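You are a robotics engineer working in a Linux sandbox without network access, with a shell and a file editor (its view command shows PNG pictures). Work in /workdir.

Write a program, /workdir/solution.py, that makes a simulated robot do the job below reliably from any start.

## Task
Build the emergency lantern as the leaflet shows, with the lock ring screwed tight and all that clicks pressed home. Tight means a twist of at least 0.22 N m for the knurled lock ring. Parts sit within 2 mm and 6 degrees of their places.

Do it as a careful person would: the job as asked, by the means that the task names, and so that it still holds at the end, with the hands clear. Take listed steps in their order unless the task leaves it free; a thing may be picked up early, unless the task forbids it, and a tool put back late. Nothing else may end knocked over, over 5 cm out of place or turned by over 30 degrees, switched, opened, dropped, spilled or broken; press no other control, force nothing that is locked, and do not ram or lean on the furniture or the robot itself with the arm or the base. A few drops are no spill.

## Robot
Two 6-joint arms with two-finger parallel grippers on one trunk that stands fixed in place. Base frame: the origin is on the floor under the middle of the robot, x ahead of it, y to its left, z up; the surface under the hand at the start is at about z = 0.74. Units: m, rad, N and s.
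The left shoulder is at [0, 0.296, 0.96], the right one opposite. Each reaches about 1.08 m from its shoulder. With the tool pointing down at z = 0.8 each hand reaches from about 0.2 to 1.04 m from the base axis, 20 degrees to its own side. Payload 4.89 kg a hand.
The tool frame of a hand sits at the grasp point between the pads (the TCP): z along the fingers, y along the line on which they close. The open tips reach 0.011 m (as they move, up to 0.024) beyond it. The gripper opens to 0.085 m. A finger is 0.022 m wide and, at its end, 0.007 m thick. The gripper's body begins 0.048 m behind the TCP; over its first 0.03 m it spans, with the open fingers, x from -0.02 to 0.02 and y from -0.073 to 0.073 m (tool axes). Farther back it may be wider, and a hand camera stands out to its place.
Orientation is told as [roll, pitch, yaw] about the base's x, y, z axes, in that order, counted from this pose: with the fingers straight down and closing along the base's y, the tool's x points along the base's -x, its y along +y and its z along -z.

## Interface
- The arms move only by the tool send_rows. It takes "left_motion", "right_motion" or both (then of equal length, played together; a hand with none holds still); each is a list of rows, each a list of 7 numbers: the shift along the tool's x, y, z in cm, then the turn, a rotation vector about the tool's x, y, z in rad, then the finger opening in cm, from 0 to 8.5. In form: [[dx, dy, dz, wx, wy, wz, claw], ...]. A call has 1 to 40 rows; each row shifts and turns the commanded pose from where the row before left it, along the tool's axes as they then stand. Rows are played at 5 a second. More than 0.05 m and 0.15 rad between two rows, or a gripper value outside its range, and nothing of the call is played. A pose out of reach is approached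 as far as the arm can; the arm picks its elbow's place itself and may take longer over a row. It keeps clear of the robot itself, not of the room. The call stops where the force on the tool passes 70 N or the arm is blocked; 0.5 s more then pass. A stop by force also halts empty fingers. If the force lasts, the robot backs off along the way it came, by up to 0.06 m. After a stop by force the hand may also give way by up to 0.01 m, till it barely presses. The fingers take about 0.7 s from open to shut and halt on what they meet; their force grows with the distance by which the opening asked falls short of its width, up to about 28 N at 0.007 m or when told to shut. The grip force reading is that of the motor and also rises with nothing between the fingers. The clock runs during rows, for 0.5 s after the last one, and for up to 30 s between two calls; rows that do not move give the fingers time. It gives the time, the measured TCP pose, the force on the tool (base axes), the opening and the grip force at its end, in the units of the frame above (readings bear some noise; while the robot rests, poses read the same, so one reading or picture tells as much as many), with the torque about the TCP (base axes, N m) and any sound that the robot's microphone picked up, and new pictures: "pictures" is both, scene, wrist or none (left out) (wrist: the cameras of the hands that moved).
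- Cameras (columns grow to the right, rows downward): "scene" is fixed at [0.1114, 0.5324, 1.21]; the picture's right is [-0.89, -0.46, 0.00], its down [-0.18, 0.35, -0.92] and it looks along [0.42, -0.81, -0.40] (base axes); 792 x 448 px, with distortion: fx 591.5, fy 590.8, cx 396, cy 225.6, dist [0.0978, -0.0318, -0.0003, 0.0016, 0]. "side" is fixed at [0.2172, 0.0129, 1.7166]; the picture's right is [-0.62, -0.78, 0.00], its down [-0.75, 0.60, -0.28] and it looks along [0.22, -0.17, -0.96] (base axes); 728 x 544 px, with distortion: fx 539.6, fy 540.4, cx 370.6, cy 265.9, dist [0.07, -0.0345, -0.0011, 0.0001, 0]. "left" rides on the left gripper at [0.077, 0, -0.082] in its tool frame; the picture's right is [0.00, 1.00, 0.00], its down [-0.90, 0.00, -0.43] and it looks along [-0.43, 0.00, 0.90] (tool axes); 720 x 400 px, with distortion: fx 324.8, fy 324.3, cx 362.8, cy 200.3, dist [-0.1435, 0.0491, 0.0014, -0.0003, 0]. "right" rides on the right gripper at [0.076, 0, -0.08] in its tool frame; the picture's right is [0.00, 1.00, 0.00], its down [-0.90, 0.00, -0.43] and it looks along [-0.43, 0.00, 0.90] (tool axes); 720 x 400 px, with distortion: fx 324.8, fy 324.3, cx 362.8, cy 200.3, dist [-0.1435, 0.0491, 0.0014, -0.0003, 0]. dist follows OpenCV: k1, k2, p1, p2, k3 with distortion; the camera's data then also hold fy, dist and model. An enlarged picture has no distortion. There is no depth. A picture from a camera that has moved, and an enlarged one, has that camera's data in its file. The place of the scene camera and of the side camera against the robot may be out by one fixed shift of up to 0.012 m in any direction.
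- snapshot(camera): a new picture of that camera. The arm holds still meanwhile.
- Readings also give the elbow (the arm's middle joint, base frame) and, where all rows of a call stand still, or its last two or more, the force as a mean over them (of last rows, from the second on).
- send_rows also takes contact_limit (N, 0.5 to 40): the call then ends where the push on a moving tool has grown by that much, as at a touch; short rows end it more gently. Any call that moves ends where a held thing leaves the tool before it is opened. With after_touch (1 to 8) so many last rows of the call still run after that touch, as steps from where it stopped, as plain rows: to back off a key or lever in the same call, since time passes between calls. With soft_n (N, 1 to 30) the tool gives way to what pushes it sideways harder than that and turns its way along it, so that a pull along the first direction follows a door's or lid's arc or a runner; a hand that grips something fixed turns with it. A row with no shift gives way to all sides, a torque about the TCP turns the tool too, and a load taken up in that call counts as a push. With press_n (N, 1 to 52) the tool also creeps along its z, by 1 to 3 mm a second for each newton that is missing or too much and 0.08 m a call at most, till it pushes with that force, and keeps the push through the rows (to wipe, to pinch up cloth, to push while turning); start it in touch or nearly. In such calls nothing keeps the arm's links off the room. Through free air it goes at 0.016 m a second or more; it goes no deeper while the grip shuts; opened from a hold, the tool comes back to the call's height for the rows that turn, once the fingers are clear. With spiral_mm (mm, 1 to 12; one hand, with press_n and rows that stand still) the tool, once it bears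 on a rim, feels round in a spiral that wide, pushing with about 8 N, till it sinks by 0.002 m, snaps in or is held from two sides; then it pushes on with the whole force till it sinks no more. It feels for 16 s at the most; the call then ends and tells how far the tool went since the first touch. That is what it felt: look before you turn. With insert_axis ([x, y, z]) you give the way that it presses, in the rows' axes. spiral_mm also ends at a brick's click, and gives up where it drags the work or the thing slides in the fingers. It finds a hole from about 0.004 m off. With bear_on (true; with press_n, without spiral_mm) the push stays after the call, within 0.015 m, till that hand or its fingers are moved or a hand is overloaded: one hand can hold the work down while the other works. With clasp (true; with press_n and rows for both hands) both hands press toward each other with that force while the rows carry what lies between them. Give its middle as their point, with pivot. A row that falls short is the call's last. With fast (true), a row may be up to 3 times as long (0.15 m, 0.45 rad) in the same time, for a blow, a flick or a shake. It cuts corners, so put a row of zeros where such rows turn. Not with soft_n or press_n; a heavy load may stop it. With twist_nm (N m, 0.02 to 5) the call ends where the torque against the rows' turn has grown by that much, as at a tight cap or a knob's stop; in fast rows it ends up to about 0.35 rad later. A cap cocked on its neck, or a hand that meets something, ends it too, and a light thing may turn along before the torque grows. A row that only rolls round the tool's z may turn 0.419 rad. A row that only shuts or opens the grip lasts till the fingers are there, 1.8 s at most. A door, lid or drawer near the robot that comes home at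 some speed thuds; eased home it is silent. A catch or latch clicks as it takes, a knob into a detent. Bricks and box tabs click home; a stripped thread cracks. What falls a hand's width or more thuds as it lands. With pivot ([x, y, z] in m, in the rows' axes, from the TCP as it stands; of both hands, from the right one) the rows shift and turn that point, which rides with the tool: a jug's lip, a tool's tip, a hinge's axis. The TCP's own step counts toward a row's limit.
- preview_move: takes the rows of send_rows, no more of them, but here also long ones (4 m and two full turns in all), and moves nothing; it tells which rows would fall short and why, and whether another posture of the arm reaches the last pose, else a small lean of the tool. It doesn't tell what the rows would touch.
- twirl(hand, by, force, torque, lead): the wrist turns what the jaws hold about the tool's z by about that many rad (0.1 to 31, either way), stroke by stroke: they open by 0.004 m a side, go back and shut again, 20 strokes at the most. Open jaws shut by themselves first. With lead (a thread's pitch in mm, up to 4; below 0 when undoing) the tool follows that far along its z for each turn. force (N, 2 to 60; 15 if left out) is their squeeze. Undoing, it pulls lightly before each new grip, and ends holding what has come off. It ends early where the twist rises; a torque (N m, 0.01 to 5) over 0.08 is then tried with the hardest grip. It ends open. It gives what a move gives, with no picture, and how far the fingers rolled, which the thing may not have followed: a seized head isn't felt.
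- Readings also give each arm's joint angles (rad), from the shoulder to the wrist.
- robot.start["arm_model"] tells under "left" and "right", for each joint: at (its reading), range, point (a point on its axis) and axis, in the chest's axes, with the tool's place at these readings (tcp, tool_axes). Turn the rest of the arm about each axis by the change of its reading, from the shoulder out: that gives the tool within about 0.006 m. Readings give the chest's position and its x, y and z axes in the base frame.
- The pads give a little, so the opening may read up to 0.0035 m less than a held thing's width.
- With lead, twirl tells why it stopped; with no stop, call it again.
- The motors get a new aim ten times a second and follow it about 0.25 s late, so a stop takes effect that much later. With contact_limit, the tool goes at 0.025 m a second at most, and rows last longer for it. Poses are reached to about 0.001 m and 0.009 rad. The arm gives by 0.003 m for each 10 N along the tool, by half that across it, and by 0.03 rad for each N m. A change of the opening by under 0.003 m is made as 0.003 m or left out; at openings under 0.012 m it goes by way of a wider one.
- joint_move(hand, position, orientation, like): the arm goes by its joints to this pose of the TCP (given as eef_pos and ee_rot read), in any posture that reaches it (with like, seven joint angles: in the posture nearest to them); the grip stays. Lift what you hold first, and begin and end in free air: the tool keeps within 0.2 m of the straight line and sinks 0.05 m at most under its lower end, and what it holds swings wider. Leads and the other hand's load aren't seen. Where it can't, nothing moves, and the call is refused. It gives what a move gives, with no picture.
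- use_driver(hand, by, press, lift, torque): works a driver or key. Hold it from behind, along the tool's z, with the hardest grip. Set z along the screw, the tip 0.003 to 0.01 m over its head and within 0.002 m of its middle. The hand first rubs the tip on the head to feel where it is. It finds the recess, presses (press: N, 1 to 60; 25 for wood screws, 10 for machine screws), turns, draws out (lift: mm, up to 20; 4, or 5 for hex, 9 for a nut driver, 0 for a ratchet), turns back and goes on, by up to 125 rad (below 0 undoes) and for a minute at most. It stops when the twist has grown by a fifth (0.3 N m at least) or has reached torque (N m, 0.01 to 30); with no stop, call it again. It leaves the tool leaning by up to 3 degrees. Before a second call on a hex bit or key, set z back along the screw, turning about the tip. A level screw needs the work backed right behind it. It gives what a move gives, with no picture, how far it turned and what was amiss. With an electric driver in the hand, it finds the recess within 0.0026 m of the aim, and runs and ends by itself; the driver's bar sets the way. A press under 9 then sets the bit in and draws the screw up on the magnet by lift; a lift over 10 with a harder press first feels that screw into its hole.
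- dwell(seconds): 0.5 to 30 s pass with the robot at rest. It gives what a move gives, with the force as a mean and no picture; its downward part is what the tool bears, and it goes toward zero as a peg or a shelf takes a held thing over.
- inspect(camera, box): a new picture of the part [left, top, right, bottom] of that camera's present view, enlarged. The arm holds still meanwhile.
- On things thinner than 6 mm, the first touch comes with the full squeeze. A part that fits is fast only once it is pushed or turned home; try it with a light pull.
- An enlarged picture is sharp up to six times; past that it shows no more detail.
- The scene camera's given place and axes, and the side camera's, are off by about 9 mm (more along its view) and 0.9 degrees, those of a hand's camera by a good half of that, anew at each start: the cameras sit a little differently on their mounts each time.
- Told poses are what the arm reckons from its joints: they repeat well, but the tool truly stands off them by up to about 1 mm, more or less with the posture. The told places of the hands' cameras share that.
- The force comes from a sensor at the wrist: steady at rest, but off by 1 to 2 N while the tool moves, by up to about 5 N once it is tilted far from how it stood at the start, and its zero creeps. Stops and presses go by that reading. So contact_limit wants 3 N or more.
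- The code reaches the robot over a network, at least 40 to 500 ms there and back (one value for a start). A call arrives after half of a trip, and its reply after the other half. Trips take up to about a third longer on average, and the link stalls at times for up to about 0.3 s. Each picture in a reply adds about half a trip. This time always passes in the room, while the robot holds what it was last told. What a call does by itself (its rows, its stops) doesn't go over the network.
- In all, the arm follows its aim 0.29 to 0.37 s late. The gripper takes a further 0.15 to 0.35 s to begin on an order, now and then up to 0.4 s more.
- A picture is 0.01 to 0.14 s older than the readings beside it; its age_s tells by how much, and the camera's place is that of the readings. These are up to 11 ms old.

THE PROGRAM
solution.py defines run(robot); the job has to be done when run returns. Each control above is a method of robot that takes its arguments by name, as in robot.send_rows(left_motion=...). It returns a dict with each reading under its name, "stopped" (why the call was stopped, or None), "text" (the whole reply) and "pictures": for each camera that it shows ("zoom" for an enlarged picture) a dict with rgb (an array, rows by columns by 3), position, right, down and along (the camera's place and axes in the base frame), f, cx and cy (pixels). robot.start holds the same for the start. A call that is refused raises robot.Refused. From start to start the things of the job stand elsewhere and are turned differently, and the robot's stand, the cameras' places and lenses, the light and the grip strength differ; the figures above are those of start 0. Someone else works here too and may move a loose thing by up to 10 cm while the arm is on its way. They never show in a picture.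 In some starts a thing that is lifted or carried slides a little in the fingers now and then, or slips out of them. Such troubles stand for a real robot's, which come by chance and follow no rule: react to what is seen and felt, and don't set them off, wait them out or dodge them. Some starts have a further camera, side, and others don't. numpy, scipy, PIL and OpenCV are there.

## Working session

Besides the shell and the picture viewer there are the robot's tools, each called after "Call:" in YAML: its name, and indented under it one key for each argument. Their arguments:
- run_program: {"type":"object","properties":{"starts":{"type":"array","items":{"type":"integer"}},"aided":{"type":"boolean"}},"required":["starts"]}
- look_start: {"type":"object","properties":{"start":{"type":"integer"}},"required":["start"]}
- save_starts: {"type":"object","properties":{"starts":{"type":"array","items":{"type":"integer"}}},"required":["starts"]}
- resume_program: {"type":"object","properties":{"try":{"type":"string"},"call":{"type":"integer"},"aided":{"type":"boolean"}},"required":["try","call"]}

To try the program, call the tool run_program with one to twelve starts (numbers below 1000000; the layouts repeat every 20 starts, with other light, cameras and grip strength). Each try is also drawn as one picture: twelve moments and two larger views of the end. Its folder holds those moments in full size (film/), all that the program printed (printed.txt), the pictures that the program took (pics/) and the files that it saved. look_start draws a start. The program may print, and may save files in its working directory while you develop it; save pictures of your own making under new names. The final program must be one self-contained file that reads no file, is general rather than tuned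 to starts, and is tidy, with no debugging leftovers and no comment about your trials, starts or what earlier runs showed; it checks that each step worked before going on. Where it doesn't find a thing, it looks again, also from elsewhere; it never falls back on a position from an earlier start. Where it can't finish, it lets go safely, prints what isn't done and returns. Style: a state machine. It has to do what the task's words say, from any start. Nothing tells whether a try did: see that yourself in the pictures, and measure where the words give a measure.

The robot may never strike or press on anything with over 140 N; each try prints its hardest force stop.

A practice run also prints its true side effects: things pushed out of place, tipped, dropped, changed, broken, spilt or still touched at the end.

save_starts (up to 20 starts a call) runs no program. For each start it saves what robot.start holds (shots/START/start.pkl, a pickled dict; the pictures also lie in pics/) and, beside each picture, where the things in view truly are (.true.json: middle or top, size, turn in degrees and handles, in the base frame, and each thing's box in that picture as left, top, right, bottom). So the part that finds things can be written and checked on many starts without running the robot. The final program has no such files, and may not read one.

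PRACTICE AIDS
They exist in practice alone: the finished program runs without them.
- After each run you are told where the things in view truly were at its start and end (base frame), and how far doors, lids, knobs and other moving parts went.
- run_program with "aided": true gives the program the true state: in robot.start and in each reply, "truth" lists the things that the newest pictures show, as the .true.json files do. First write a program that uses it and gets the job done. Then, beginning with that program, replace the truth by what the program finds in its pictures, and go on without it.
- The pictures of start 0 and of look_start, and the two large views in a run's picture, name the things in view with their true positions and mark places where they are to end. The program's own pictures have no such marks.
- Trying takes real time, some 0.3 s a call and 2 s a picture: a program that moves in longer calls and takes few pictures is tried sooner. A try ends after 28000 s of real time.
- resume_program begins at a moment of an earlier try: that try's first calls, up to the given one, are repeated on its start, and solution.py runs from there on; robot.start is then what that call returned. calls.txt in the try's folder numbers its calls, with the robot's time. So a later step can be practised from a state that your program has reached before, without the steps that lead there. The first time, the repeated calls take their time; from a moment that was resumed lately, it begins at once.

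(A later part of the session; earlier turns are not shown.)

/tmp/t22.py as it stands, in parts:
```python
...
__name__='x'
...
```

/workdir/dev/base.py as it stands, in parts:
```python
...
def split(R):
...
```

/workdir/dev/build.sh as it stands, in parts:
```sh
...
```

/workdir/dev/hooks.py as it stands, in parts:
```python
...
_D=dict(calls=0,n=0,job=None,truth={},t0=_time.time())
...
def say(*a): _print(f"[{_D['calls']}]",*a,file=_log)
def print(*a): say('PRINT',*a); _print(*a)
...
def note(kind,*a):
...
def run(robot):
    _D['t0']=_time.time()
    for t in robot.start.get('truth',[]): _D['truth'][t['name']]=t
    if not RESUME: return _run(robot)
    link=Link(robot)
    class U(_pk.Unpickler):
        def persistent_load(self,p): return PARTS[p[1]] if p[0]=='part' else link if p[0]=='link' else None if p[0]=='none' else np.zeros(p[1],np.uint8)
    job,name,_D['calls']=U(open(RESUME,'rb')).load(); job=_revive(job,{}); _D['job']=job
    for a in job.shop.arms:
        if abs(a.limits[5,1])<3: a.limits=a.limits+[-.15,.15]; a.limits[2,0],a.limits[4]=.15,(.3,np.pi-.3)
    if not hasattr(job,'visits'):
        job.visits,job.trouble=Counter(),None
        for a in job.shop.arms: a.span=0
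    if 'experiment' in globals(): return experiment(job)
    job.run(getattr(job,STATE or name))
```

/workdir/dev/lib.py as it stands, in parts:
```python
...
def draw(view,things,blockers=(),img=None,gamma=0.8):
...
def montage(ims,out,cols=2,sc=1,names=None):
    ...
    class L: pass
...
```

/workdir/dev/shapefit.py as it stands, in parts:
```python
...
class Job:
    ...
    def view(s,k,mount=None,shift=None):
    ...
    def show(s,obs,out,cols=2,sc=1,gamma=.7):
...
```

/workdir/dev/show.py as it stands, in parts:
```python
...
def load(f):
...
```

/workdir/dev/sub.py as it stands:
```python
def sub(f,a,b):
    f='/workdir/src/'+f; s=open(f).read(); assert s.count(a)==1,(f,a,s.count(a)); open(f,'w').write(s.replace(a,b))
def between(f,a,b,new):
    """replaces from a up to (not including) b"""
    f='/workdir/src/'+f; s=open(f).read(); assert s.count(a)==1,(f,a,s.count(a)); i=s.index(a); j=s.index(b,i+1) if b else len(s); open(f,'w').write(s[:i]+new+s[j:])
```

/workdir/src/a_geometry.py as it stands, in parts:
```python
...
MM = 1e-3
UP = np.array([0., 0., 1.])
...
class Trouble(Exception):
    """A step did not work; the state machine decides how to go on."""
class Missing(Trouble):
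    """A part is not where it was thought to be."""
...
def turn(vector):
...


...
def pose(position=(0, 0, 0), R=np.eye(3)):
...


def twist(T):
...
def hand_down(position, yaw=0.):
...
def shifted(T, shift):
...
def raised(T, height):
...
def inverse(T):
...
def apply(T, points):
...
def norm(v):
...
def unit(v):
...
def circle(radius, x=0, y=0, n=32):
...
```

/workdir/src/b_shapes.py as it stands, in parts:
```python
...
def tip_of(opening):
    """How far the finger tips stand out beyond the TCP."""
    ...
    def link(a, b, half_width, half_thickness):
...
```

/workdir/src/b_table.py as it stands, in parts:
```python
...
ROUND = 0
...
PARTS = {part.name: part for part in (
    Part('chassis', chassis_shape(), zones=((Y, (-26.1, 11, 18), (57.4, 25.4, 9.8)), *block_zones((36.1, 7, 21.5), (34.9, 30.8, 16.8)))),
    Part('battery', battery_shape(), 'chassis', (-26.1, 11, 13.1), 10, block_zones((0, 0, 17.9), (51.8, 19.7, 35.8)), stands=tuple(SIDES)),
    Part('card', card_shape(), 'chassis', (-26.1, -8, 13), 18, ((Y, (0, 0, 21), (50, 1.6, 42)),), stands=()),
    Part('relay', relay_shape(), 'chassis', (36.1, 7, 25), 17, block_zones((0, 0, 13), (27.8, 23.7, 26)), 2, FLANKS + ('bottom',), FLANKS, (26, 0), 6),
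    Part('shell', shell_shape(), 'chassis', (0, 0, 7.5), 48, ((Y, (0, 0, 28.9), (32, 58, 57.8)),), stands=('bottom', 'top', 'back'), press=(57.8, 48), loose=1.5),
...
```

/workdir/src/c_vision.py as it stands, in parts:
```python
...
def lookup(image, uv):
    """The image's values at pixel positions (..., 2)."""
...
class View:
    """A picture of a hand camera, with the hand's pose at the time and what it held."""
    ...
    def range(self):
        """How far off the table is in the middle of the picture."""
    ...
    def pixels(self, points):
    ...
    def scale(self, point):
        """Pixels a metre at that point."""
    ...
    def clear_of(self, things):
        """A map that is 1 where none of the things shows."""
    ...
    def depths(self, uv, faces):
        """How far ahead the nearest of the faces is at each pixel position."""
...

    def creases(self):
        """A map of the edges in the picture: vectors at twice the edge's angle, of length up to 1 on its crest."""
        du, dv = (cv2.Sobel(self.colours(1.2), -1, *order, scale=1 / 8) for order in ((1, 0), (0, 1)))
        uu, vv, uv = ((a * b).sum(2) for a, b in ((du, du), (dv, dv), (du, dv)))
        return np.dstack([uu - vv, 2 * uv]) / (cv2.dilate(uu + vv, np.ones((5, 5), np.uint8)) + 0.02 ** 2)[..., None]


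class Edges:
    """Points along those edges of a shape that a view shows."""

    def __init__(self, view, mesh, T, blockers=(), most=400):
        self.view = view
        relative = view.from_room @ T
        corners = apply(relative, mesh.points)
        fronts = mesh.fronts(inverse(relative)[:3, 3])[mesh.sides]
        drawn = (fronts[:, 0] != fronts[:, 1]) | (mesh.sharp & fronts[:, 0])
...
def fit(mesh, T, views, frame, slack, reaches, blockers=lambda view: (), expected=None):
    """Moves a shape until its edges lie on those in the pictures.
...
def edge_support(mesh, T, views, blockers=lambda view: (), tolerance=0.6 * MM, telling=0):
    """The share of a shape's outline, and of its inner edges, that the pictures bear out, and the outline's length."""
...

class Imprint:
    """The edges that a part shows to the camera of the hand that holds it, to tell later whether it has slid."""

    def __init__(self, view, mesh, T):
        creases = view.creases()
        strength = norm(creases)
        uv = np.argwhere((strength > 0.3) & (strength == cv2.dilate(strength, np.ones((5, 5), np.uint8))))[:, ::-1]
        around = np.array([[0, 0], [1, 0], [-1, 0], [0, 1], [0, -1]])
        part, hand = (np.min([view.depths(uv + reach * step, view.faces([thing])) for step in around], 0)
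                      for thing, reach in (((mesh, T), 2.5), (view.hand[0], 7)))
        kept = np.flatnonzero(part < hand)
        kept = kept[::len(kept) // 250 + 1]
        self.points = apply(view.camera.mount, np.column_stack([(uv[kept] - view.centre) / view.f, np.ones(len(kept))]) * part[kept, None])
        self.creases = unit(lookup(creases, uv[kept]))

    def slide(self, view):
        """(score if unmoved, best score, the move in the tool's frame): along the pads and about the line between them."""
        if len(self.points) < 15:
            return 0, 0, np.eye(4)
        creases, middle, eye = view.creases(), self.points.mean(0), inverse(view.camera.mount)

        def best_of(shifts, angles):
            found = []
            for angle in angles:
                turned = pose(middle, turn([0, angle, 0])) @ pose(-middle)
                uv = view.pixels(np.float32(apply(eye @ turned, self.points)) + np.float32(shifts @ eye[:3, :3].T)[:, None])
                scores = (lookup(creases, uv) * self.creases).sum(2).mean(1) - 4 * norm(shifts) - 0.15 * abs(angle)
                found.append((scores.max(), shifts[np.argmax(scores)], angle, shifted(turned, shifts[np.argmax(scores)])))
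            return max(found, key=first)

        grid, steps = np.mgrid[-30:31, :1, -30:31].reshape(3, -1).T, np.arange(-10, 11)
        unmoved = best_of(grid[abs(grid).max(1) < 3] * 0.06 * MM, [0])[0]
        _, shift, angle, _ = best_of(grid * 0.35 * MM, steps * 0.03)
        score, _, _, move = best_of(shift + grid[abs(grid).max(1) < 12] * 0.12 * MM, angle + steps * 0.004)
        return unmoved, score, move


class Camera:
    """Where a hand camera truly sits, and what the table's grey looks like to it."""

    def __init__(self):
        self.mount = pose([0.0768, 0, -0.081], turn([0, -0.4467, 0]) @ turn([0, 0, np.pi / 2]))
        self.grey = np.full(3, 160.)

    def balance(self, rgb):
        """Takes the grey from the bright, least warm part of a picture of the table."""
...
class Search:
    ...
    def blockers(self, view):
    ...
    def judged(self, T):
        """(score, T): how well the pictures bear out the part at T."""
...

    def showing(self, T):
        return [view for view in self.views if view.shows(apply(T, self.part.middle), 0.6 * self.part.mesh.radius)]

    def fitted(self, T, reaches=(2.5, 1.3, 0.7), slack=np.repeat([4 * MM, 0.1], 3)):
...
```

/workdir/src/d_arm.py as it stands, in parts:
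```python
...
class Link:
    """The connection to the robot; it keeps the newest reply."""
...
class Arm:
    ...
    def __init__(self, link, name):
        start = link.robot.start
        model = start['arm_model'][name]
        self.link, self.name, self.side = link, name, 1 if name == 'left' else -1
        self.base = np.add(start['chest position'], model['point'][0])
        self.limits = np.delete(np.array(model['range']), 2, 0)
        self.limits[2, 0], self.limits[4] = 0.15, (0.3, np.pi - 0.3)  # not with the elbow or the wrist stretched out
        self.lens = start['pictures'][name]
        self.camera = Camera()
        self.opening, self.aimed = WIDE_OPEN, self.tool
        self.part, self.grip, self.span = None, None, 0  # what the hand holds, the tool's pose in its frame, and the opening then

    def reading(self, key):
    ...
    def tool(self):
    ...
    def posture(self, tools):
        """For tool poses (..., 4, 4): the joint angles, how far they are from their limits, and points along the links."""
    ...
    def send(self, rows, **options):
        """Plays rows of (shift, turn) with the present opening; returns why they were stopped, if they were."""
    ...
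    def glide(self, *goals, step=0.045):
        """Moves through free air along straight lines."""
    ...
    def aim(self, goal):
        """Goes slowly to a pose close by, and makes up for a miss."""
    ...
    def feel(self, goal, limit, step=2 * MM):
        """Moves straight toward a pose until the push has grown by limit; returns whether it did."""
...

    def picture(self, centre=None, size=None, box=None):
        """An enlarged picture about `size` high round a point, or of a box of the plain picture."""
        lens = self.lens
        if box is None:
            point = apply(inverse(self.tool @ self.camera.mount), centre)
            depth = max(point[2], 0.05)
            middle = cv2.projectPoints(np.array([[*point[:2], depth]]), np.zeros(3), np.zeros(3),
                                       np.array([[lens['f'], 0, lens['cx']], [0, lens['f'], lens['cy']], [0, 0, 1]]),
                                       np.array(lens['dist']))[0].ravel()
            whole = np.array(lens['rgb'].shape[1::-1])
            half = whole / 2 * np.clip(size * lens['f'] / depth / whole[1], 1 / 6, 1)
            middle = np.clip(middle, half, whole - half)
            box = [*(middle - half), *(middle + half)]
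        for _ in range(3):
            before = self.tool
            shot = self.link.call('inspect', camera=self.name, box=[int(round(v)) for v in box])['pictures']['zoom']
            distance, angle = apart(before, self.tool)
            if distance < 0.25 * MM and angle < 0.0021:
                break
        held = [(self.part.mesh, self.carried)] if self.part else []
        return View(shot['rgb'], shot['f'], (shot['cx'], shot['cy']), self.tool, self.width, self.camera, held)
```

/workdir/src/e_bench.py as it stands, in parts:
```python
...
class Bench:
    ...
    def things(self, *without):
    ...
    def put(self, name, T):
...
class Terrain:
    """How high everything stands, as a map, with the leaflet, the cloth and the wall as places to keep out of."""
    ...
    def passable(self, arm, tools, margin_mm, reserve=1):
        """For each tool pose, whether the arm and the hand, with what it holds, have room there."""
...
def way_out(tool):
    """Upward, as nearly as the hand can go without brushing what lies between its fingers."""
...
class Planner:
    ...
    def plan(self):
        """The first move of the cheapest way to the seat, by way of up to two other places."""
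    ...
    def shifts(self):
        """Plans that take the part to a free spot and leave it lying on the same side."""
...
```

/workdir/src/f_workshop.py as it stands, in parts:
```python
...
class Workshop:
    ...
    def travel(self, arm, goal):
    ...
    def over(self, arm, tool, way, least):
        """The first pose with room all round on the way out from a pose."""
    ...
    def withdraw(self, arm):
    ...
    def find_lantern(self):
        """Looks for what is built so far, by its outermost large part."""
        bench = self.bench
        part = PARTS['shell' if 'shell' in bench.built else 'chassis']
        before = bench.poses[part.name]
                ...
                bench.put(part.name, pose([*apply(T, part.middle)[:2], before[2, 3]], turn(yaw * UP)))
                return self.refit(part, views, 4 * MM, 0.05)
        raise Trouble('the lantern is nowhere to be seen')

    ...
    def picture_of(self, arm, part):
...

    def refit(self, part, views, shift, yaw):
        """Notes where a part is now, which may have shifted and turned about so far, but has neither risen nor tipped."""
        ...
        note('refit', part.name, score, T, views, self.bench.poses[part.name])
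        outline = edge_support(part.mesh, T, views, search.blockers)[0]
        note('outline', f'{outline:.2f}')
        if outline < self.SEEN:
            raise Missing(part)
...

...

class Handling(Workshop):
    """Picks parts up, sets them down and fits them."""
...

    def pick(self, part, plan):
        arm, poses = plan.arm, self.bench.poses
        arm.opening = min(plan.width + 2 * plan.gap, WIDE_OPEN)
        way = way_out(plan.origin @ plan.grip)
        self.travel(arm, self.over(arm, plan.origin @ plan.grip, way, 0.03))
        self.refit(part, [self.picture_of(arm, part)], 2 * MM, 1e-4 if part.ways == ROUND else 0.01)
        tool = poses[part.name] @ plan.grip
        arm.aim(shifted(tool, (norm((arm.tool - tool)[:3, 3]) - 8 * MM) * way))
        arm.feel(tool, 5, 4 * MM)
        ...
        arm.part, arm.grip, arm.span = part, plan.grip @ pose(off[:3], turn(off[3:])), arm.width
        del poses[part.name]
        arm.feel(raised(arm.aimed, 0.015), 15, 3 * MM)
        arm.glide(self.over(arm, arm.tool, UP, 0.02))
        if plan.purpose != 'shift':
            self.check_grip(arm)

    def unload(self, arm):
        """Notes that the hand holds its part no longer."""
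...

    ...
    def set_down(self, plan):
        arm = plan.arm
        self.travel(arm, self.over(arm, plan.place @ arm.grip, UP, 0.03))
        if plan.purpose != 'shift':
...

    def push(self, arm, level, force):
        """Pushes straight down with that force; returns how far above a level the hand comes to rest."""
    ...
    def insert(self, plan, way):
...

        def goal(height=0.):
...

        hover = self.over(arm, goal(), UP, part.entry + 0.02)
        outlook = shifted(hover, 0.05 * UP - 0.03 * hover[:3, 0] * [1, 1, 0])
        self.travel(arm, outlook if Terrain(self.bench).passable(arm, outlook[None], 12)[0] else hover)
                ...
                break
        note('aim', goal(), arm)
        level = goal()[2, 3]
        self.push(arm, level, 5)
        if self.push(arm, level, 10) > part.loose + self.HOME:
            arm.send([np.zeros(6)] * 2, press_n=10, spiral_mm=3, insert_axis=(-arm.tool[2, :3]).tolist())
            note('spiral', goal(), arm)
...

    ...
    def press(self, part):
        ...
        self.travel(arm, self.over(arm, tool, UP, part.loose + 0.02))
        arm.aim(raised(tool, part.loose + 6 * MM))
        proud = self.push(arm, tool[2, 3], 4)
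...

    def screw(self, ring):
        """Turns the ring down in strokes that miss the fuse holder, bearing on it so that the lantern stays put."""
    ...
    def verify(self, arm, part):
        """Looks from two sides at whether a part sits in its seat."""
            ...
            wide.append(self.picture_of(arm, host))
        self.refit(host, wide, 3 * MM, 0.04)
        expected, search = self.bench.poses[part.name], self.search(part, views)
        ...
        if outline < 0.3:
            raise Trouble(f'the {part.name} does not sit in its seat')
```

```bash
cd /workdir; cat > /tmp/t23.py <<'E'
import sys; A=sys.argv[1:]; sys.argv=sys.argv[:1]
__name__='x'
exec(open('/workdir/dev/show.py').read())
import glob
ims=[]
for a in A:
    s,c1,c2=a.split(':'); F=lambda c:glob.glob(f'/workdir/runs/{s}/v{int(c):04d}_grip_*')[0]
    d,V,b=load(F(c1)); imp=Imprint(V[0],PARTS[d['name']].mesh,d['T'])
    for v in (V[0],load(F(c2))[1][0]):
        im=draw(v,[],gamma=.6); uv=v.pixels(apply(inverse(v.camera.mount),imp.points)); sc=(lookup(v.creases(),uv)*imp.creases).sum(1)
        for p,q in zip(uv,sc): cv2.circle(im,tuple(np.int32(p*16)),24,(0,255,0) if q>.4 else (0,0,255),-1,cv2.LINE_AA,4)
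        ims.append(im[:,160:560])
montage(ims,'/tmp/a.png',4,.85)
E
python3 /tmp/t23.py 023_start0:73:79 023_start0:103:106 023_start7:665:668 023_start2:144:147 2>&1 | tail -3; ls runs/023_start0/*grip_{batt,card}* runs/023_start7/*grip_fuse* runs/023_start2/*grip_relay* | xargs -n1 basename | xargs
```

```text
v0073_grip_battery.pkl v0076_grip_battery.pkl v0079_grip_battery.pkl v0103_grip_card.pkl v0106_grip_card.pkl v0109_grip_card.pkl v0144_grip_relay.pkl v0147_grip_relay.pkl v0150_grip_relay.pkl v0645_grip_fuse.pkl v0647_grip_fuse.pkl v0665_grip_fuse.pkl v0668_grip_fuse.pkl v0671_grip_fuse.pkl
```

```bash
cd /workdir; python3 /tmp/t23.py 023_start0:73:79 023_start0:103:106 023_start7:665:668 023_start2:144:147 2>&1 | tail -3
```

```text
(no output)
```

View /tmp/a.png

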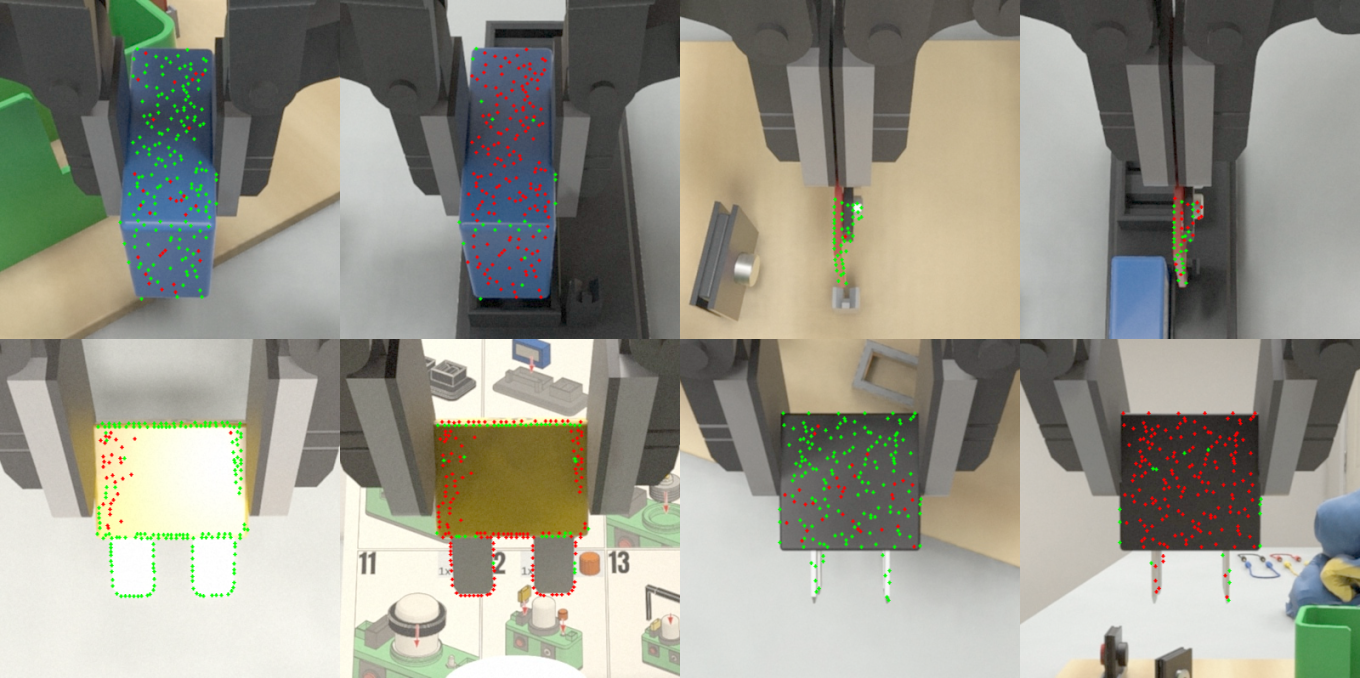

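```bash
cd /workdir; python3 - <<'E'
exec(open('/workdir/dev/sub.py').read())
between('c_vision.py','    def creases(self)','class Edges','''    def creases(self):
        """A map of the edges in the picture: vectors at twice the edge's angle, of length up to 1 on its crest."""
        smooth = cv2.GaussianBlur(np.float32(self.rgb), (0, 0), 1.5)
        du, dv = (cv2.Sobel(smooth, -1, *order, scale=1 / 8) for order in ((1, 0), (0, 1)))
        uu, vv, uv = ((a * b).mean(2) for a, b in ((du, du), (dv, dv), (du, dv)))
        return np.dstack([uu - vv, 2 * uv]) / (cv2.dilate(uu + vv, np.ones((5, 5), np.uint8)) + 1.5 ** 2)[..., None]


''')
between('c_vision.py',"        uv = np.argwhere((strength > 0.3)","        around = np.array","""        crest = (strength > 0.55) & (strength > 0.97 * cv2.dilate(strength, np.ones((3, 3), np.uint8)))
        uv = np.argwhere(crest & (view.clear_of([(mesh, T)]) == 0))[:, ::-1]
""")
sub('c_vision.py',"        kept = kept[::len(kept) // 250 + 1]\n","        kept = kept[::len(kept) // 200 + 1]\n")
E
sed -i 's/print(f'"'"' | {u:.2f} {s-u:+.2f}'"'"'+(f'"'"' (/px=norm(V[0].pixels(apply(inverse(V[0].camera.mount)@M,imp.points))-V[0].pixels(apply(inverse(V[0].camera.mount),imp.points))).mean(); print(f'"'"' | {u:.2f} {s-u:+.2f}'"'"'+(f'"'"' ({px:.1f}px /' /tmp/t22.py; timeout 560 python3 /tmp/t22.py runs/023_start{0,2,4,5,7,9} | cut -c1-200 | grep -E "##|px|\| 0\.[012]"; python3 /tmp/t23.py 023_start0:73:79 023_start0:103:106 023_start7:665:668 023_start2:144:147
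```

```text
## runs/023_start0
73 battery   n151 | 0.59 +0.02 (0.9px 0.4 -0.3 0.0) | 0.57 +0.05 (0.9px 0.5 -0.5 -0.2)
627 knob      n137 | 0.78 +0.00 | 0.23 +0.01
## runs/023_start2
74 battery   n156 | 0.60 +0.07 (0.5px 0.3 -0.5 0.5) | 0.59 +0.05 (0.7px 0.6 -0.8 0.5)
599 knob      n180 | 0.75 +0.00 | 0.24 +0.04 (2.7px 0.0 -0.2 4.0)
638 handle    n200 | 0.63 +0.02 (0.9px 0.1 0.1 -0.7) | 0.58 +0.01
## runs/023_start4
74 battery   n161 | 0.57 +0.04 (1.9px 0.3 -0.9 1.4) | 0.49 +0.08 (2.1px 0.5 -1.2 1.1)
140 relay     n161 | 0.54 +0.03 (1.2px -0.5 0.3 1.5)
162 relay     n172 | 0.68 -0.00 | 0.58 -0.00 | 0.58 +0.02 (1.1px 0.9 -1.5 0.7) | 0.57 +0.02 (1.1px 0.9 -1.5 0.7) | 0.58 +0.02 (1.5px 1.4 -2.2 1.0) | 0.56 +0.02 (1.3px 1.2 -1.9 0.9)
## runs/023_start5
73 battery   n160 | 0.61 +0.10 (1.2px 0.4 -0.8 0.7) | 0.50 +0.16 (1.4px 0.5 -1.1 0.7)
583 knob      n170 | 0.68 +0.00 | 0.17 +0.01
## runs/023_start7
74 battery   n164 | 0.65 +0.06 (0.9px 0.0 -0.0 0.7) | 0.60 +0.01
258 relay     n185 | 0.69 +0.02 (3.3px 0.2 0.1 9.1) | 0.64 -0.00
665 fuse      n180 | 0.52 +0.03 (1.5px 0.5 -1.0 -2.3) | 0.54 +0.01
703 knob      n150 | 0.73 +0.00 | 0.23 +0.01
## runs/023_start9
75 battery   n183 | 0.59 +0.06 (0.5px 0.5 -0.6 0.5) | 0.59 +0.03 (0.4px 0.3 -0.5 0.2)
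110 card      n105 | 0.57 +0.00 | 0.60 +0.02 (15.5px -3.0 -0.7 -16.7)
628 fuse      n174 | 0.51 +0.02 (0.7px -0.6 0.6 0.0) | 0.49 +0.00 | 0.51 +0.00
669 knob      n176 | 0.77 -0.01 | 0.11 +0.02 (2.4px 0.4 -0.6 3.8)
```

View /tmp/a.png

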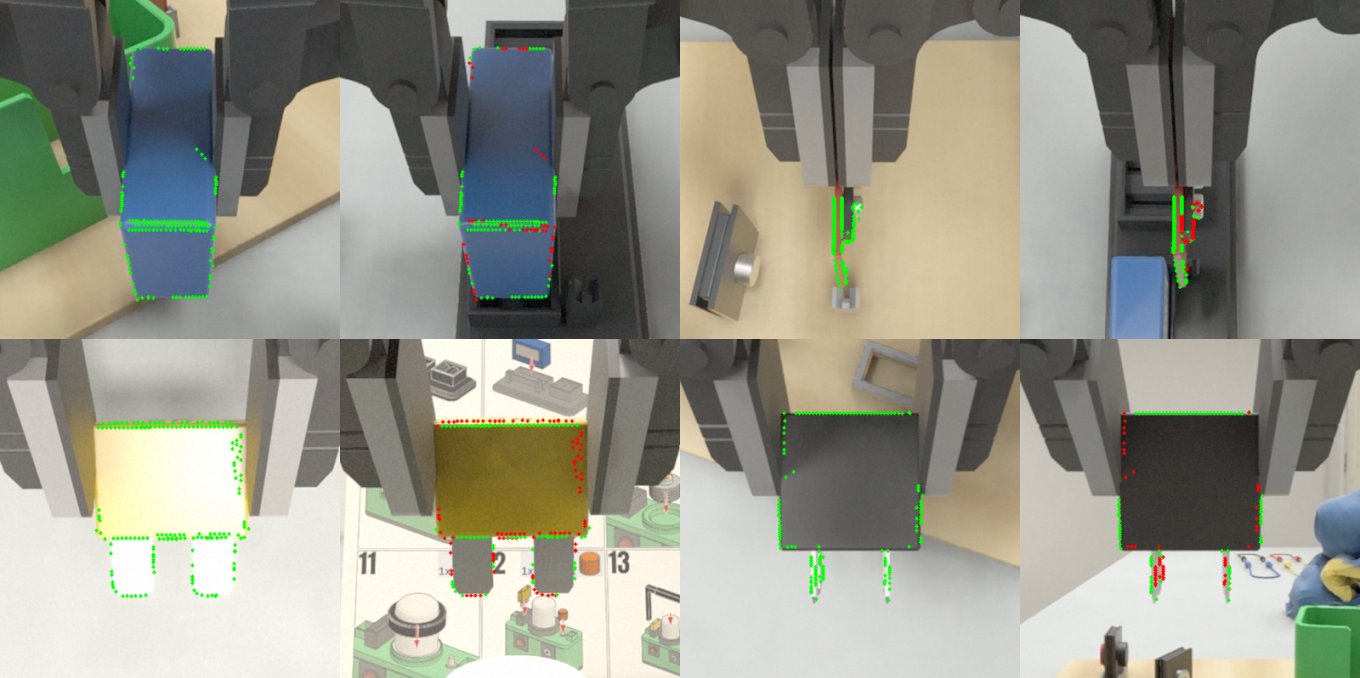

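```bash
cd /workdir; python3 - <<'E'
exec(open('/workdir/dev/sub.py').read())
between('c_vision.py','class Imprint:','class Camera:','''class Imprint:
    """The edges that a part shows to the camera of the hand that holds it, to tell later whether it has slid."""

    def __init__(self, view, thing, blockers):
        creases = view.creases()
        strength = norm(creases)
        crest = (strength > 0.55) & (strength > 0.97 * cv2.dilate(strength, np.ones((3, 3), np.uint8)))
        uv = np.argwhere(crest & (view.clear_of([thing]) == 0))[:, ::-1]
        uv = uv[::len(uv) // 600 + 1]
        around = np.array([[0, 0], [1, 0], [-1, 0], [0, 1], [0, -1]])
        own, others = (np.min([view.depths(uv + reach * step, faces) for step in around], 0)
                       for faces, reach in ((view.faces([thing]), 2.5), (view.faces(blockers), 7)))
        kept = np.flatnonzero(own < others)
        kept = kept[::len(kept) // 200 + 1]
        rays = np.column_stack([(uv[kept] - view.centre) / view.f, np.ones(len(kept))])
        self.points, self.creases = apply(view.camera.mount, rays * own[kept, None]), unit(lookup(creases, uv[kept]))

    def follow(self, view):
        """How the part has slid along the pads and turned between them since the last look, or None if it has not."""
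        if len(self.points) < 15:
            return None
        creases, middle, eye = view.creases(), self.points.mean(0), inverse(view.camera.mount)

        def best_of(shifts, angles):
            found = []
            for angle in angles:
                turned = pose(middle, turn([0, angle, 0])) @ pose(-middle)
                uv = view.pixels(np.float32(apply(eye @ turned, self.points)) + np.float32(shifts @ eye[:3, :3].T)[:, None])
                scores = (lookup(creases, uv) * self.creases).sum(2).mean(1) - 4 * norm(shifts) - 0.2 * abs(angle)
                found.append((scores.max(), shifts[np.argmax(scores)], angle, shifted(turned, shifts[np.argmax(scores)])))
            return max(found, key=first)

        grid, steps = np.mgrid[-30:31, :1, -30:31].reshape(3, -1).T, np.arange(-10, 11)
        unmoved = best_of(grid[abs(grid).max(1) < 3] * 0.06 * MM, [0])[0]
        _, shift, angle, _ = best_of(grid * 0.35 * MM, steps * 0.03)
        score, _, _, move = best_of(shift + grid[abs(grid).max(1) < 12] * 0.12 * MM, angle + steps * 0.004)
        pixels = norm(view.pixels(apply(eye @ move, self.points)) - view.pixels(apply(eye, self.points))).mean()
        note('imprint', f'{unmoved:.2f} {score:.2f} {pixels:.1f}px {((apply(move, middle) - middle) / MM).round(1)} {np.degrees(twist(move)[4]):.1f}')
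        if score < max(0.3, unmoved + 0.1) or pixels < 3:
            return None
        self.points = apply(move, self.points)
        return move


''')
sub('d_arm.py',"        self.part, self.grip, self.span = None, None, 0  # what the hand holds, the tool's pose in its frame, and the opening then\n",
"        self.part, self.grip = None, None  # what the hand holds, and the tool's pose in its frame\n        self.span, self.imprint = 0, None  # the opening, and how the part looked, when it was taken\n")
sub('d_arm.py',"    def picture(self, centre=None","""    def preview(self, tool):
        \"\"\"The camera's whole view as it would be with the hand at that pose, for its geometry only.\"\"\"
        lens, held = self.lens, [(self.part.mesh, tool @ inverse(self.grip))]
        return View(lens['rgb'], lens['f'], (lens['cx'], lens['cy']), tool, self.width, self.camera, held)

    def picture(self, centre=None""")
between('f_workshop.py','    def refit(self','class Handling','''    def refit(self, part, views):
        """Notes where a part is now, which may have shifted and turned a little, but has not tipped."""
        search = self.search(part, views)
        score, T = search.fitted(self.bench.poses[part.name], (3, 1.5, 0.8, 0.5), (3 * MM, 3 * MM, 0.7 * MM, 1e-4, 1e-4, 0.04))
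        note('refit', part.name, score, T, views, self.bench.poses[part.name])
        note('outline', f'{search.outline(T):.2f}')
        if search.outline(T) < self.SEEN:
            raise Missing(part)
        self.bench.put(part.name, T)

    def confirm(self, arm, part):
        """Makes sure with one more picture that nobody has moved a loose part since it was located."""
        search, before = self.search(part, [self.picture_of(arm, part)]), self.bench.poses[part.name]
        score, T = search.fitted(before, (2, 1, 0.5), (2 * MM, 2 * MM, 0.01 * MM, 1e-4, 1e-4, 0.01))
        note('refit', part.name, score, T, search.views, before)
        note('outline', f'{search.outline(T):.2f}')
        if search.outline(T) < self.SEEN or norm(apply(T, part.middle) - apply(before, part.middle)) > 2.5 * MM:
            raise Missing(part)

    def outlook(self, arm, hover, host):
        """A pose near hover, with the hand turned the same way, from which the fingers hide little of the host."""
        aside = unit(hover[:3, 1] * [1, 1, 0])
        ahead, T = np.cross(UP, aside), self.bench.poses[host.name]
        tools = np.array([shifted(hover, 0.05 * UP + x * ahead + y * aside) for y in (0, -0.06, 0.06) for x in (-0.03, 0.02, -0.07, 0.06)])
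        tools, shown = [*tools[Terrain(self.bench).passable(arm, tools, 12)], hover], []
        for view in map(arm.preview, tools):
            edges = Edges(view, host.mesh, T, view.hand + self.bench.things(host.name), 150)
            normals = edges.normals[edges.outline]
            shown.append(np.linalg.eigvalsh(normals.T @ normals)[0] * edges.spacing / view.scale(T[:3, 3]))
        note('shown', f'{(np.array(shown) / MM).round().astype(int)}')
        return tools[np.argmax(np.array(shown) >= 0.6 * max(shown))]

    def check_grip(self, arm, closely=False):
        """Looks at how the part sits between the fingers; returns whether it has slid."""
        part = arm.part
        view = self.picture_of(arm, part)
        move = arm.imprint.follow(view)
        if move is not None:
            arm.grip = arm.grip @ inverse(move)
        if move is not None or closely:
            search, frame, slack = self.search(part, [view]), view.tool @ pose(0.012 * UP), (0.12 * MM, 0.15 * MM, 0.08 * MM, 0.002, 0.003, 0.002)
            fits = [search.judged(fit(part.mesh, shifted(arm.carried, off * MM * view.pose[:3, 1]), [view], frame, slack,
                                      np.array([1, 0.6, 0.4]) * MM, search.blockers)) for off in (0, -1, 1)]
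            score, T = max((fits[0][0] + 0.2, fits[0][1]), *fits[1:], key=first)
            note('grip', part.name, score, T, [view], arm.carried, frame)
            arm.grip = inverse(T) @ view.tool
        note('held', part.name, 0, arm.carried, [] if closely or move is not None else [view])
        return move is not None


''')
sub('f_workshop.py',"return self.refit(part, views, 4 * MM, 0.05)","return self.refit(part, views)")
sub('f_workshop.py',"        self.refit(part, [self.picture_of(arm, part)], 2 * MM, 1e-4 if part.ways == ROUND else 0.01)\n        tool = poses[part.name] @ plan.grip\n","        self.confirm(arm, part)\n")
sub('f_workshop.py',"""        way = way_out(plan.origin @ plan.grip)
        self.travel(arm, self.over(arm, plan.origin @ plan.grip, way, 0.03))
""","""        tool = plan.origin @ plan.grip
        way = way_out(tool)
        self.travel(arm, self.over(arm, tool, way, 0.03))
""")
sub('f_workshop.py',"        arm, poses = plan.arm, self.bench.poses\n","        arm = plan.arm\n")
between('f_workshop.py',"        del poses[part.name]\n","    def unload",'''        del self.bench.poses[part.name]
        view = self.picture_of(arm, part)
        note('taken', part.name, 0, arm.carried, [view])
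        arm.imprint = Imprint(view, (part.mesh, arm.carried), self.search(part, [view]).blockers(view))
        arm.feel(raised(arm.aimed, 0.015), 15, 3 * MM)
        arm.glide(self.over(arm, arm.tool, UP, 0.02))
        self.check_grip(arm, closely=plan.purpose != 'shift')

''')
sub('f_workshop.py',"        if plan.purpose != 'shift':\n            self.check_grip(arm)\n        arm.aim(raised(plan.place","        self.check_grip(arm)\n        arm.aim(raised(plan.place")
between('f_workshop.py',"        outlook = shifted(hover","        note('aim'",'''        self.travel(arm, self.outlook(arm, hover, host))
        self.refit(host, [self.picture_of(arm, host)])
        self.check_grip(arm)
        self.travel(arm, goal(hover[2, 3] - goal()[2, 3]))
        for _ in range(3):
            arm.aim(goal(part.entry + 4 * MM))
            if not self.check_grip(arm):
                break
''')
sub('f_workshop.py',"""            if self.push(arm, level, 10) > part.loose + self.HOME:
                raise""","""            if self.push(arm, level, 10) > part.loose + self.HOME and not self.link.latched:
                raise""")
between('f_workshop.py',"        arm.aim(raised(tool, part.loose + 6 * MM))","    def screw",'''        for force in (22, 22, 26, 30, 35, 40, None):
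            arm.aim(raised(tool, part.loose + 5 * MM))
            proud = self.push(arm, tool[2, 3], 4)
            if not force or not -self.HOME < proud < part.loose + self.HOME + MM or self.link.latched and proud < self.HOME:
                break
            self.push(arm, tool[2, 3], force)
        self.withdraw(arm)
        if abs(proud) > self.HOME or not self.link.latched:
            raise Trouble(f'the {part.name} does not click home')

''')
sub('f_workshop.py',"self.refit(host, wide, 3 * MM, 0.04)","self.refit(host, wide)")
between('f_workshop.py',"        outline = edge_support(part.mesh, T, views, search.blockers)[0]\n        note('outline', f'{outline:.2f}')\n        note('free'","            raise Trouble(f'the {part.name} does not sit",'''        note('outline', f'{search.outline(T):.2f}')
        note('free', part.name, *search.fitted(expected, (4, 2, 1, 0.5)), [], expected)
        if search.outline(T) < 0.3:
''')
sub('c_vision.py',"    def showing(self, T):","""    def outline(self, T):
        return edge_support(self.part.mesh, T, self.views, self.blockers)[0]

    def showing(self, T):""")
E
for s in 0 2 5 9; do sed -n '/== fasten ring/,/== verify ring/p' runs/023_start$s/log.txt | grep stroke | awk '{printf "%s/%s/%s ", $NF, $9, $6}' | tr -d ']'; echo; done
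cat > /tmp/e1.py <<'E'
def experiment(job):
    shop=job.shop; part=job.part; arm=job.plan.arm
    try: shop.verify(arm,part)
    except Trouble as t: say(t)
    say(_D['truth'].get('lantern relay'))
    seat=shop.bench.seat(part); tool=seat@hand_down([0,0,.026+tip_of(0)],0); arm.opening=0
    shop.travel(arm,raised(tool,.04)); arm.aim(raised(tool,.012)); shop.push(arm,tool[2,3],4)
    for f in (15,20,24,28,32):
        arm.send([np.zeros(6)]*6,press_n=f); note('press',tool,arm,f,arm.reading('moment'))
        if shop.link.latched: break
    shop.withdraw(arm)
E
sed -i "s/    if not hasattr(job,'visits'):/    job.shop.link.latched=False\n    if not hasattr(job,'visits'):/" dev/hooks.py
dev/build.sh RESUME=runs/023_start0/s0144_fasten.pkl EXP=/tmp/e1.py CAP=400
```

```text
0.02/-79.9/-0.3 0.02/-80.2/-0.7 0.02/-79.9/-0.2 -0.02/-80.3/-0.3 0.02/-80.1/-0.5 0.02/-79.9/-0.5 0.03/-80.2/-1.2 0.01/-80.0/-0.8 0.11/-79.7/-0.2 -0.21/-3.0/0.2 0.23/-4.5/0.1 0.29/-6.4/0.1 0.37/-8.5/0.1 0.45/-10.7/0.1 
0.07/-80.0/-0.7 0.06/-80.1/-0.4 0.06/-80.1/-0.5 0.06/-79.9/-0.6 0.05/-80.1/-0.6 0.06/-80.1/-1.3 0.06/-80.2/-0.7 0.07/-80.0/-0.8 0.13/-79.8/-0.4 -0.13/-3.4/0.4 0.17/-4.7/-0.4 0.13/-7.0/-0.9 0.19/-9.3/-1.5 0.26/-11.6/-1.6 0.33/-13.6/-1.6 0.41/-15.6/-1.7 0.46/-17.8/-1.9 
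0.04/-80.3/-0.1 0.04/-80.1/0 0.06/-80.2/-1.0 0.04/-80.0/-0.3 0.05/-80.0/-0.5 0.07/-80.2/-0.1 0.06/-80.2/-0.5 0.06/-79.9/-0.7 -0.09/-79.7/-0.8 -0.2/-2.3/0.1 0.29/-3.6/0.1 0.36/-5.8/0.1 0.41/-7.9/0.1 0.53/-10.1/0.1 
0.05/-80.0/-0.5 0.04/-79.9/0 0.04/-79.9/-0.5 0.04/-80.2/-1.0 0.04/-80.2/0.4 0.04/-79.9/-0.2 0.03/-80.1/-0.3 0.04/-80.2/-0.9 0.09/-80.0/-0.6 -0.14/-4.2/-0.5 0.1/-5.6/-1.0 0.16/-7.9/-1.5 0.21/-10.1/-1.5 0.28/-12.2/-1.5 0.36/-14.4/-1.6 0.41/-16.5/-1.7 0.52/-18.7/-1.8 
```

Call:
resume_program:
  try: "023_start0"
  call: 144
  aided: true

```text
start 0: the program ran to its end; ended at 381 s after 17 calls; force stops 0; side effects: none; picture: runs/024_start0/film.png
truly, at the start (base frame, m): lantern chassis middle [0.57, -0.201, 0.755], turned -88.0 degrees; blue battery block middle [0.595, 0.147, 0.763], turned -125.0 degrees; red driver card middle [0.513, -0.017, 0.767], turned -93.0 degrees; rocker switch panel middle [0.421, 0.076, 0.762], turned 109.0 degrees; charging jack panel middle [0.552, -0.002, 0.762], turned 76.0 degrees; finned diode block middle [0.387, -0.311, 0.759], turned 83.0 degrees; lamp reflector middle [0.459, -0.339, 0.755], turned 170.0 degrees; white diffuser dome middle [0.416, -0.402, 0.773], turned 16.0 degrees; lantern relay middle [0.42, -0.076, 0.758], turned 83.0 degrees; slotted lantern shell middle [0.628, 0.07, 0.775], turned 178.0 degrees; lantern deck middle [0.56, -0.407, 0.762], turned -90.0 degrees; knurled lock ring middle [0.505, -0.533, 0.751], turned 135.0 degrees; orange dimmer knob middle [0.398, -0.54, 0.747], turned 25.0 degrees; yellow lantern fuse middle [0.584, -0.515, 0.75], turned -76.0 degrees; lantern handle middle [0.625, -0.407, 0.794], turned -90.0 degrees; lantern lamp parts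 board middle [0.505, -0.407, 0.75], turned -90.0 degrees
truly, at the end (base frame, m): lantern chassis middle [0.446, -0.179, 0.755], turned 0.0 degrees; blue battery block middle [0.419, -0.168, 0.771], turned 0.0 degrees; red driver card middle [0.42, -0.19, 0.774], turned 0.0 degrees; rocker switch panel middle [0.421, 0.076, 0.762], turned 109.0 degrees; charging jack panel middle [0.552, -0.002, 0.762], turned 76.0 degrees; finned diode block middle [0.387, -0.311, 0.759], turned 83.0 degrees; lamp reflector middle [0.459, -0.339, 0.755], turned 170.0 degrees; white diffuser dome middle [0.416, -0.402, 0.773], turned 16.0 degrees; lantern relay middle [0.482, -0.173, 0.777], turned 0.0 degrees; slotted lantern shell middle [0.628, 0.07, 0.775], turned 178.0 degrees; lantern deck middle [0.56, -0.407, 0.762], turned -90.0 degrees; knurled lock ring middle [0.505, -0.533, 0.751], turned 135.0 degrees; orange dimmer knob middle [0.398, -0.54, 0.747], turned 25.0 degrees; yellow lantern fuse middle [0.584, -0.515, 0.75], turned -76.0 degrees; lantern handle middle [0.625, -0.407, 0.794], turned -90.0 degrees; lantern body parts board middle [0.528, 0.028, 0.75], turned -93.0 degrees
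```

```bash
cd /workdir; cut -c1-260 runs/024_start0/log.txt | head -30; python3 dev/show.py /tmp/a.png runs/024_start0/v*seated*.pkl T=before cols=2 sc=1
```

```text
[150] refit chassis 0.59 moved [0.1 -0.2 0 0 0 -0.1] terr [-1 0 0] tilt 0/0 yaw 0/0.0
[150] outline 0.78
[150] seated relay 0.19 moved [0.6 -0.9 -0.3 -0.6 -0.4 -1.0] terr [0 0 -5] tilt 1/0 yaw 179/0.0
[150] outline 0.63
[150] free relay 0.19 moved [-0.5 -1.2 -1.4 0.2 -3.5 0.2] terr [-1 0 -6] tilt 4/0 yaw -180/0.0
[150] {'name': 'lantern relay', 'centre': [0.482, -0.173, 0.777], 'size': [0.028, 0.024, 0.038], 'yaw': 0.0, 'tilt': 0, 'foot_top_z': [0.758, 0.796]}
[155] push off [0 0 5.5] [0.1 -0.1 -0.2] F [0 0 1] w 0.0 TOUCH 4
[156] press off [0.5 0 5.3] [0 -0.2 0] F [-3 4 15] w 0.0  15 [ 0.1  0.1 -0.1]
[157] press off [0.6 0 5.3] [-0.1 -0.1 0] F [-4 4 19] w 0.0  20 [ 0.1  0.1 -0. ]
[158] press off [0.6 0.2 5.2] [-0.1 -0.1 -0.1] F [-4 6 23] w 0.0  24 [ 0.1  0.2 -0. ]
[159] press off [0.6 0.3 5.0] [-0.1 -0.2 -0.1] F [-4 8 29] w 0.0  28 [ 0.2  0.2 -0.1]
[160] press off [0.7 0.1 4.9] [-0.1 -0.2 -0.1] F [-4 9 31] w 0.0  32 [ 0.2  0.1 -0.1]
```

View /tmp/a.png

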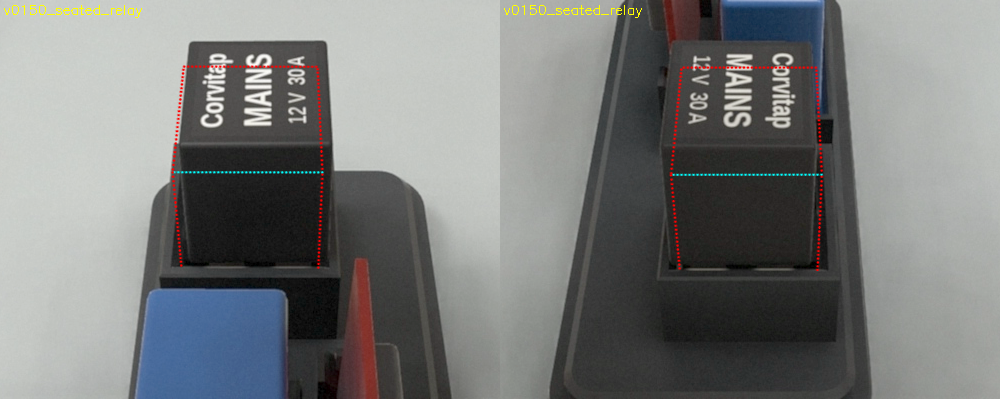

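```bash
cd /workdir; cat > /tmp/e1.py <<'E'
def experiment(job):
    shop=job.shop; part=job.part; arm=job.plan.arm
    seat=shop.bench.seat(part); tool=seat@hand_down([0,0,.026+tip_of(0)],0); arm.opening=0
    shop.travel(arm,raised(tool,.04)); arm.aim(raised(tool,.012)); shop.push(arm,tool[2,3],4)
    for f in (12,18,24,24,28):
        arm.send([np.zeros(6)]*8,press_n=f,soft_n=1.5); note('press',tool,arm,f,arm.reading('moment'))
        if shop.link.latched: break
    shop.withdraw(arm)
E
dev/build.sh RESUME=runs/023_start0/s0144_fasten.pkl EXP=/tmp/e1.py CAP=400
```

```text
(no output)
```

Call:
resume_program:
  try: "023_start0"
  call: 144
  aided: true

```text
start 0: the program ran to its end; ended at 361 s after 9 calls; force stops 0; side effects: none; picture: runs/025_start0/film.png
truly, at the start (base frame, m): lantern chassis middle [0.57, -0.201, 0.755], turned -88.0 degrees; blue battery block middle [0.595, 0.147, 0.763], turned -125.0 degrees; red driver card middle [0.513, -0.017, 0.767], turned -93.0 degrees; rocker switch panel middle [0.421, 0.076, 0.762], turned 109.0 degrees; charging jack panel middle [0.552, -0.002, 0.762], turned 76.0 degrees; finned diode block middle [0.387, -0.311, 0.759], turned 83.0 degrees; lamp reflector middle [0.459, -0.339, 0.755], turned 170.0 degrees; white diffuser dome middle [0.416, -0.402, 0.773], turned 16.0 degrees; lantern relay middle [0.42, -0.076, 0.758], turned 83.0 degrees; slotted lantern shell middle [0.628, 0.07, 0.775], turned 178.0 degrees; lantern deck middle [0.56, -0.407, 0.762], turned -90.0 degrees; knurled lock ring middle [0.505, -0.533, 0.751], turned 135.0 degrees; orange dimmer knob middle [0.398, -0.54, 0.747], turned 25.0 degrees; yellow lantern fuse middle [0.584, -0.515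, 0.75], turned -76.0 degrees; lantern handle middle [0.625, -0.407, 0.794], turned -90.0 degrees; lantern lamp parts board middle [0.505, -0.407, 0.75], turned -90.0 degrees
truly, at the end (base frame, m): lantern chassis middle [0.446, -0.179, 0.755], turned 0.0 degrees; blue battery block middle [0.419, -0.168, 0.771], turned 0.0 degrees; red driver card middle [0.42, -0.19, 0.774], turned 0.0 degrees; rocker switch panel middle [0.421, 0.076, 0.762], turned 109.0 degrees; charging jack panel middle [0.552, -0.002, 0.762], turned 76.0 degrees; finned diode block middle [0.387, -0.311, 0.759], turned 83.0 degrees; lamp reflector middle [0.459, -0.339, 0.755], turned 170.0 degrees; white diffuser dome middle [0.416, -0.402, 0.773], turned 16.0 degrees; lantern relay middle [0.482, -0.172, 0.773], turned 0.0 degrees; slotted lantern shell middle [0.628, 0.07, 0.775], turned 178.0 degrees; lantern deck middle [0.56, -0.407, 0.762], turned -90.0 degrees; knurled lock ring middle [0.505, -0.533, 0.751], turned 135.0 degrees; orange dimmer knob middle [0.398, -0.54, 0.747], turned 25.0 degrees; yellow lantern fuse middle [0.584, -0.515, 0.75], turned -76.0 degrees; lantern handle middle [0.625, -0.407, 0.794], turned -90.0 degrees; lantern body parts board middle [0.528, 0.028, 0.75], turned -93.0 degrees
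```

```bash
cd /workdir; cut -c1-260 runs/025_start0/log.txt | head -30
```

```text
[149] push off [0 0 5.4] [0.1 0.1 0.1] F [0 0 1] w 0.0 TOUCH 4
[150] press off [-0.1 -0.6 5.3] [0 0 0.1] F [-1 0 12] w 0.0  12 [ 0.   0.1 -0. ]
[151] press off [-0.1 0.1 4.9] [-0.2 -0.1 0.1] F [-2 2 17] w 0.0  18 [-0.1  0.  -0. ]
[152]    >> heard: snap
[152] press off [-0.3 0.8 1.1] [-0.4 -0.3 0.1] F [-1 -1 25] w 0.0  24 [-0.1  0.1 -0. ]
```

```bash
cd /workdir; sed -n '/== locate reflector/,/== insert reflector/p' runs/023_start0/log.txt | cut -c1-200 | head -6; cat > /tmp/t24.py <<'E'
import sys; sys.argv=sys.argv[:1]
__name__='x'
exec(open('/workdir/dev/show.py').read())
import glob,types
st=pickle.load(open(glob.glob('/workdir/shots/*/start.pkl')[0],'rb'))
link=Link(types.SimpleNamespace(start=st)); R,L=Arm(link,'right'),Arm(link,'left'); print(R.base,L.base)
park=hand_down(R.base+[.25,0,.17]); P=np.vstack([R.posture(park)[2],park[:3,3]+[[0,0,0],[0,0,.09]]])
for f in glob.glob('/workdir/runs/023_start[059]/v*_locate_reflector.pkl')+glob.glob('/workdir/runs/023_start9/v*_locate_diode.pkl'):
    d,V,b=load(f)
    for v in V:
        Q=L.posture(v.tool)[2]; D=norm(Q[:,None]-P); print(f[-34:],v.tool[:3,3],D.min().round(3),np.unravel_index(D.argmin(),D.shape))
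E
python3 /tmp/t24.py
```

```text
[347] == locate reflector clock 820 real 1061 cpu 65
[349]    >> left hand out of reach, approached as far as the arm can: row 20 (row 20: the arm would meet the other arm; short by 0.042 m and 0.035 rad)
[354] locate reflector 0.69  terr [0 0 1] tilt 0/0 yaw -179/170.0
[354] == pick reflector clock 842 real 1086 cpu 67
[354] plan right fit cost 0.4 w 36 gap 7/7 tilt 0/0 grip [ 0.   0.  25.4]
[357] refit reflector 0.69 moved [-0.1 -0.1 0 0 0 0] terr [0 0 1] tilt 0/0 yaw -179/170.0
[ 0.06 -0.42  0.96] [0.06 0.42 0.96]
_start0/v0354_locate_reflector.pkl [ 0.42 -0.29  0.87] 0.098 (np.int64(6), np.int64(8))
_start0/v0354_locate_reflector.pkl [ 0.45 -0.32  0.82] 0.212 (np.int64(6), np.int64(8))
_start0/v0354_locate_reflector.pkl [ 0.48 -0.33  0.83] 0.28 (np.int64(5), np.int64(8))
_start9/v0417_locate_reflector.pkl [ 0.5  -0.45  0.83] 0.224 (np.int64(4), np.int64(8))
_start9/v0417_locate_reflector.pkl [ 0.48 -0.44  0.83] 0.192 (np.int64(6), np.int64(8))
_start9/v0417_locate_reflector.pkl [ 0.45 -0.46  0.83] 0.09 (np.int64(5), np.int64(8))
_start5/v0346_locate_reflector.pkl [ 0.44 -0.25  0.82] 0.295 (np.int64(6), np.int64(8))
_start5/v0346_locate_reflector.pkl [ 0.41 -0.28  0.83] 0.161 (np.int64(6), np.int64(8))
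_start5/v0346_locate_reflector.pkl [ 0.46 -0.29  0.83] 0.233 (np.int64(4), np.int64(8))
/023_start9/v0384_locate_diode.pkl [ 0.47 -0.27  0.83] 0.175 (np.int64(5), np.int64(8))
/023_start9/v0384_locate_diode.pkl [ 0.44 -0.25  0.83] 0.187 (np.int64(6), np.int64(8))
/023_start9/v0384_locate_diode.pkl [ 0.49 -0.25  0.83] 0.313 (np.int64(4), np.int64(8))
/023_start9/v0319_locate_diode.pkl [ 0.47 -0.22  0.83] 0.331 (np.int64(7), np.int64(8))
/023_start9/v0319_locate_diode.pkl [ 0.44 -0.25  0.83] 0.192 (np.int64(6), np.int64(8))
/023_start9/v0319_locate_diode.pkl [ 0.49 -0.26  0.83] 0.268 (np.int64(4), np.int64(8))
```

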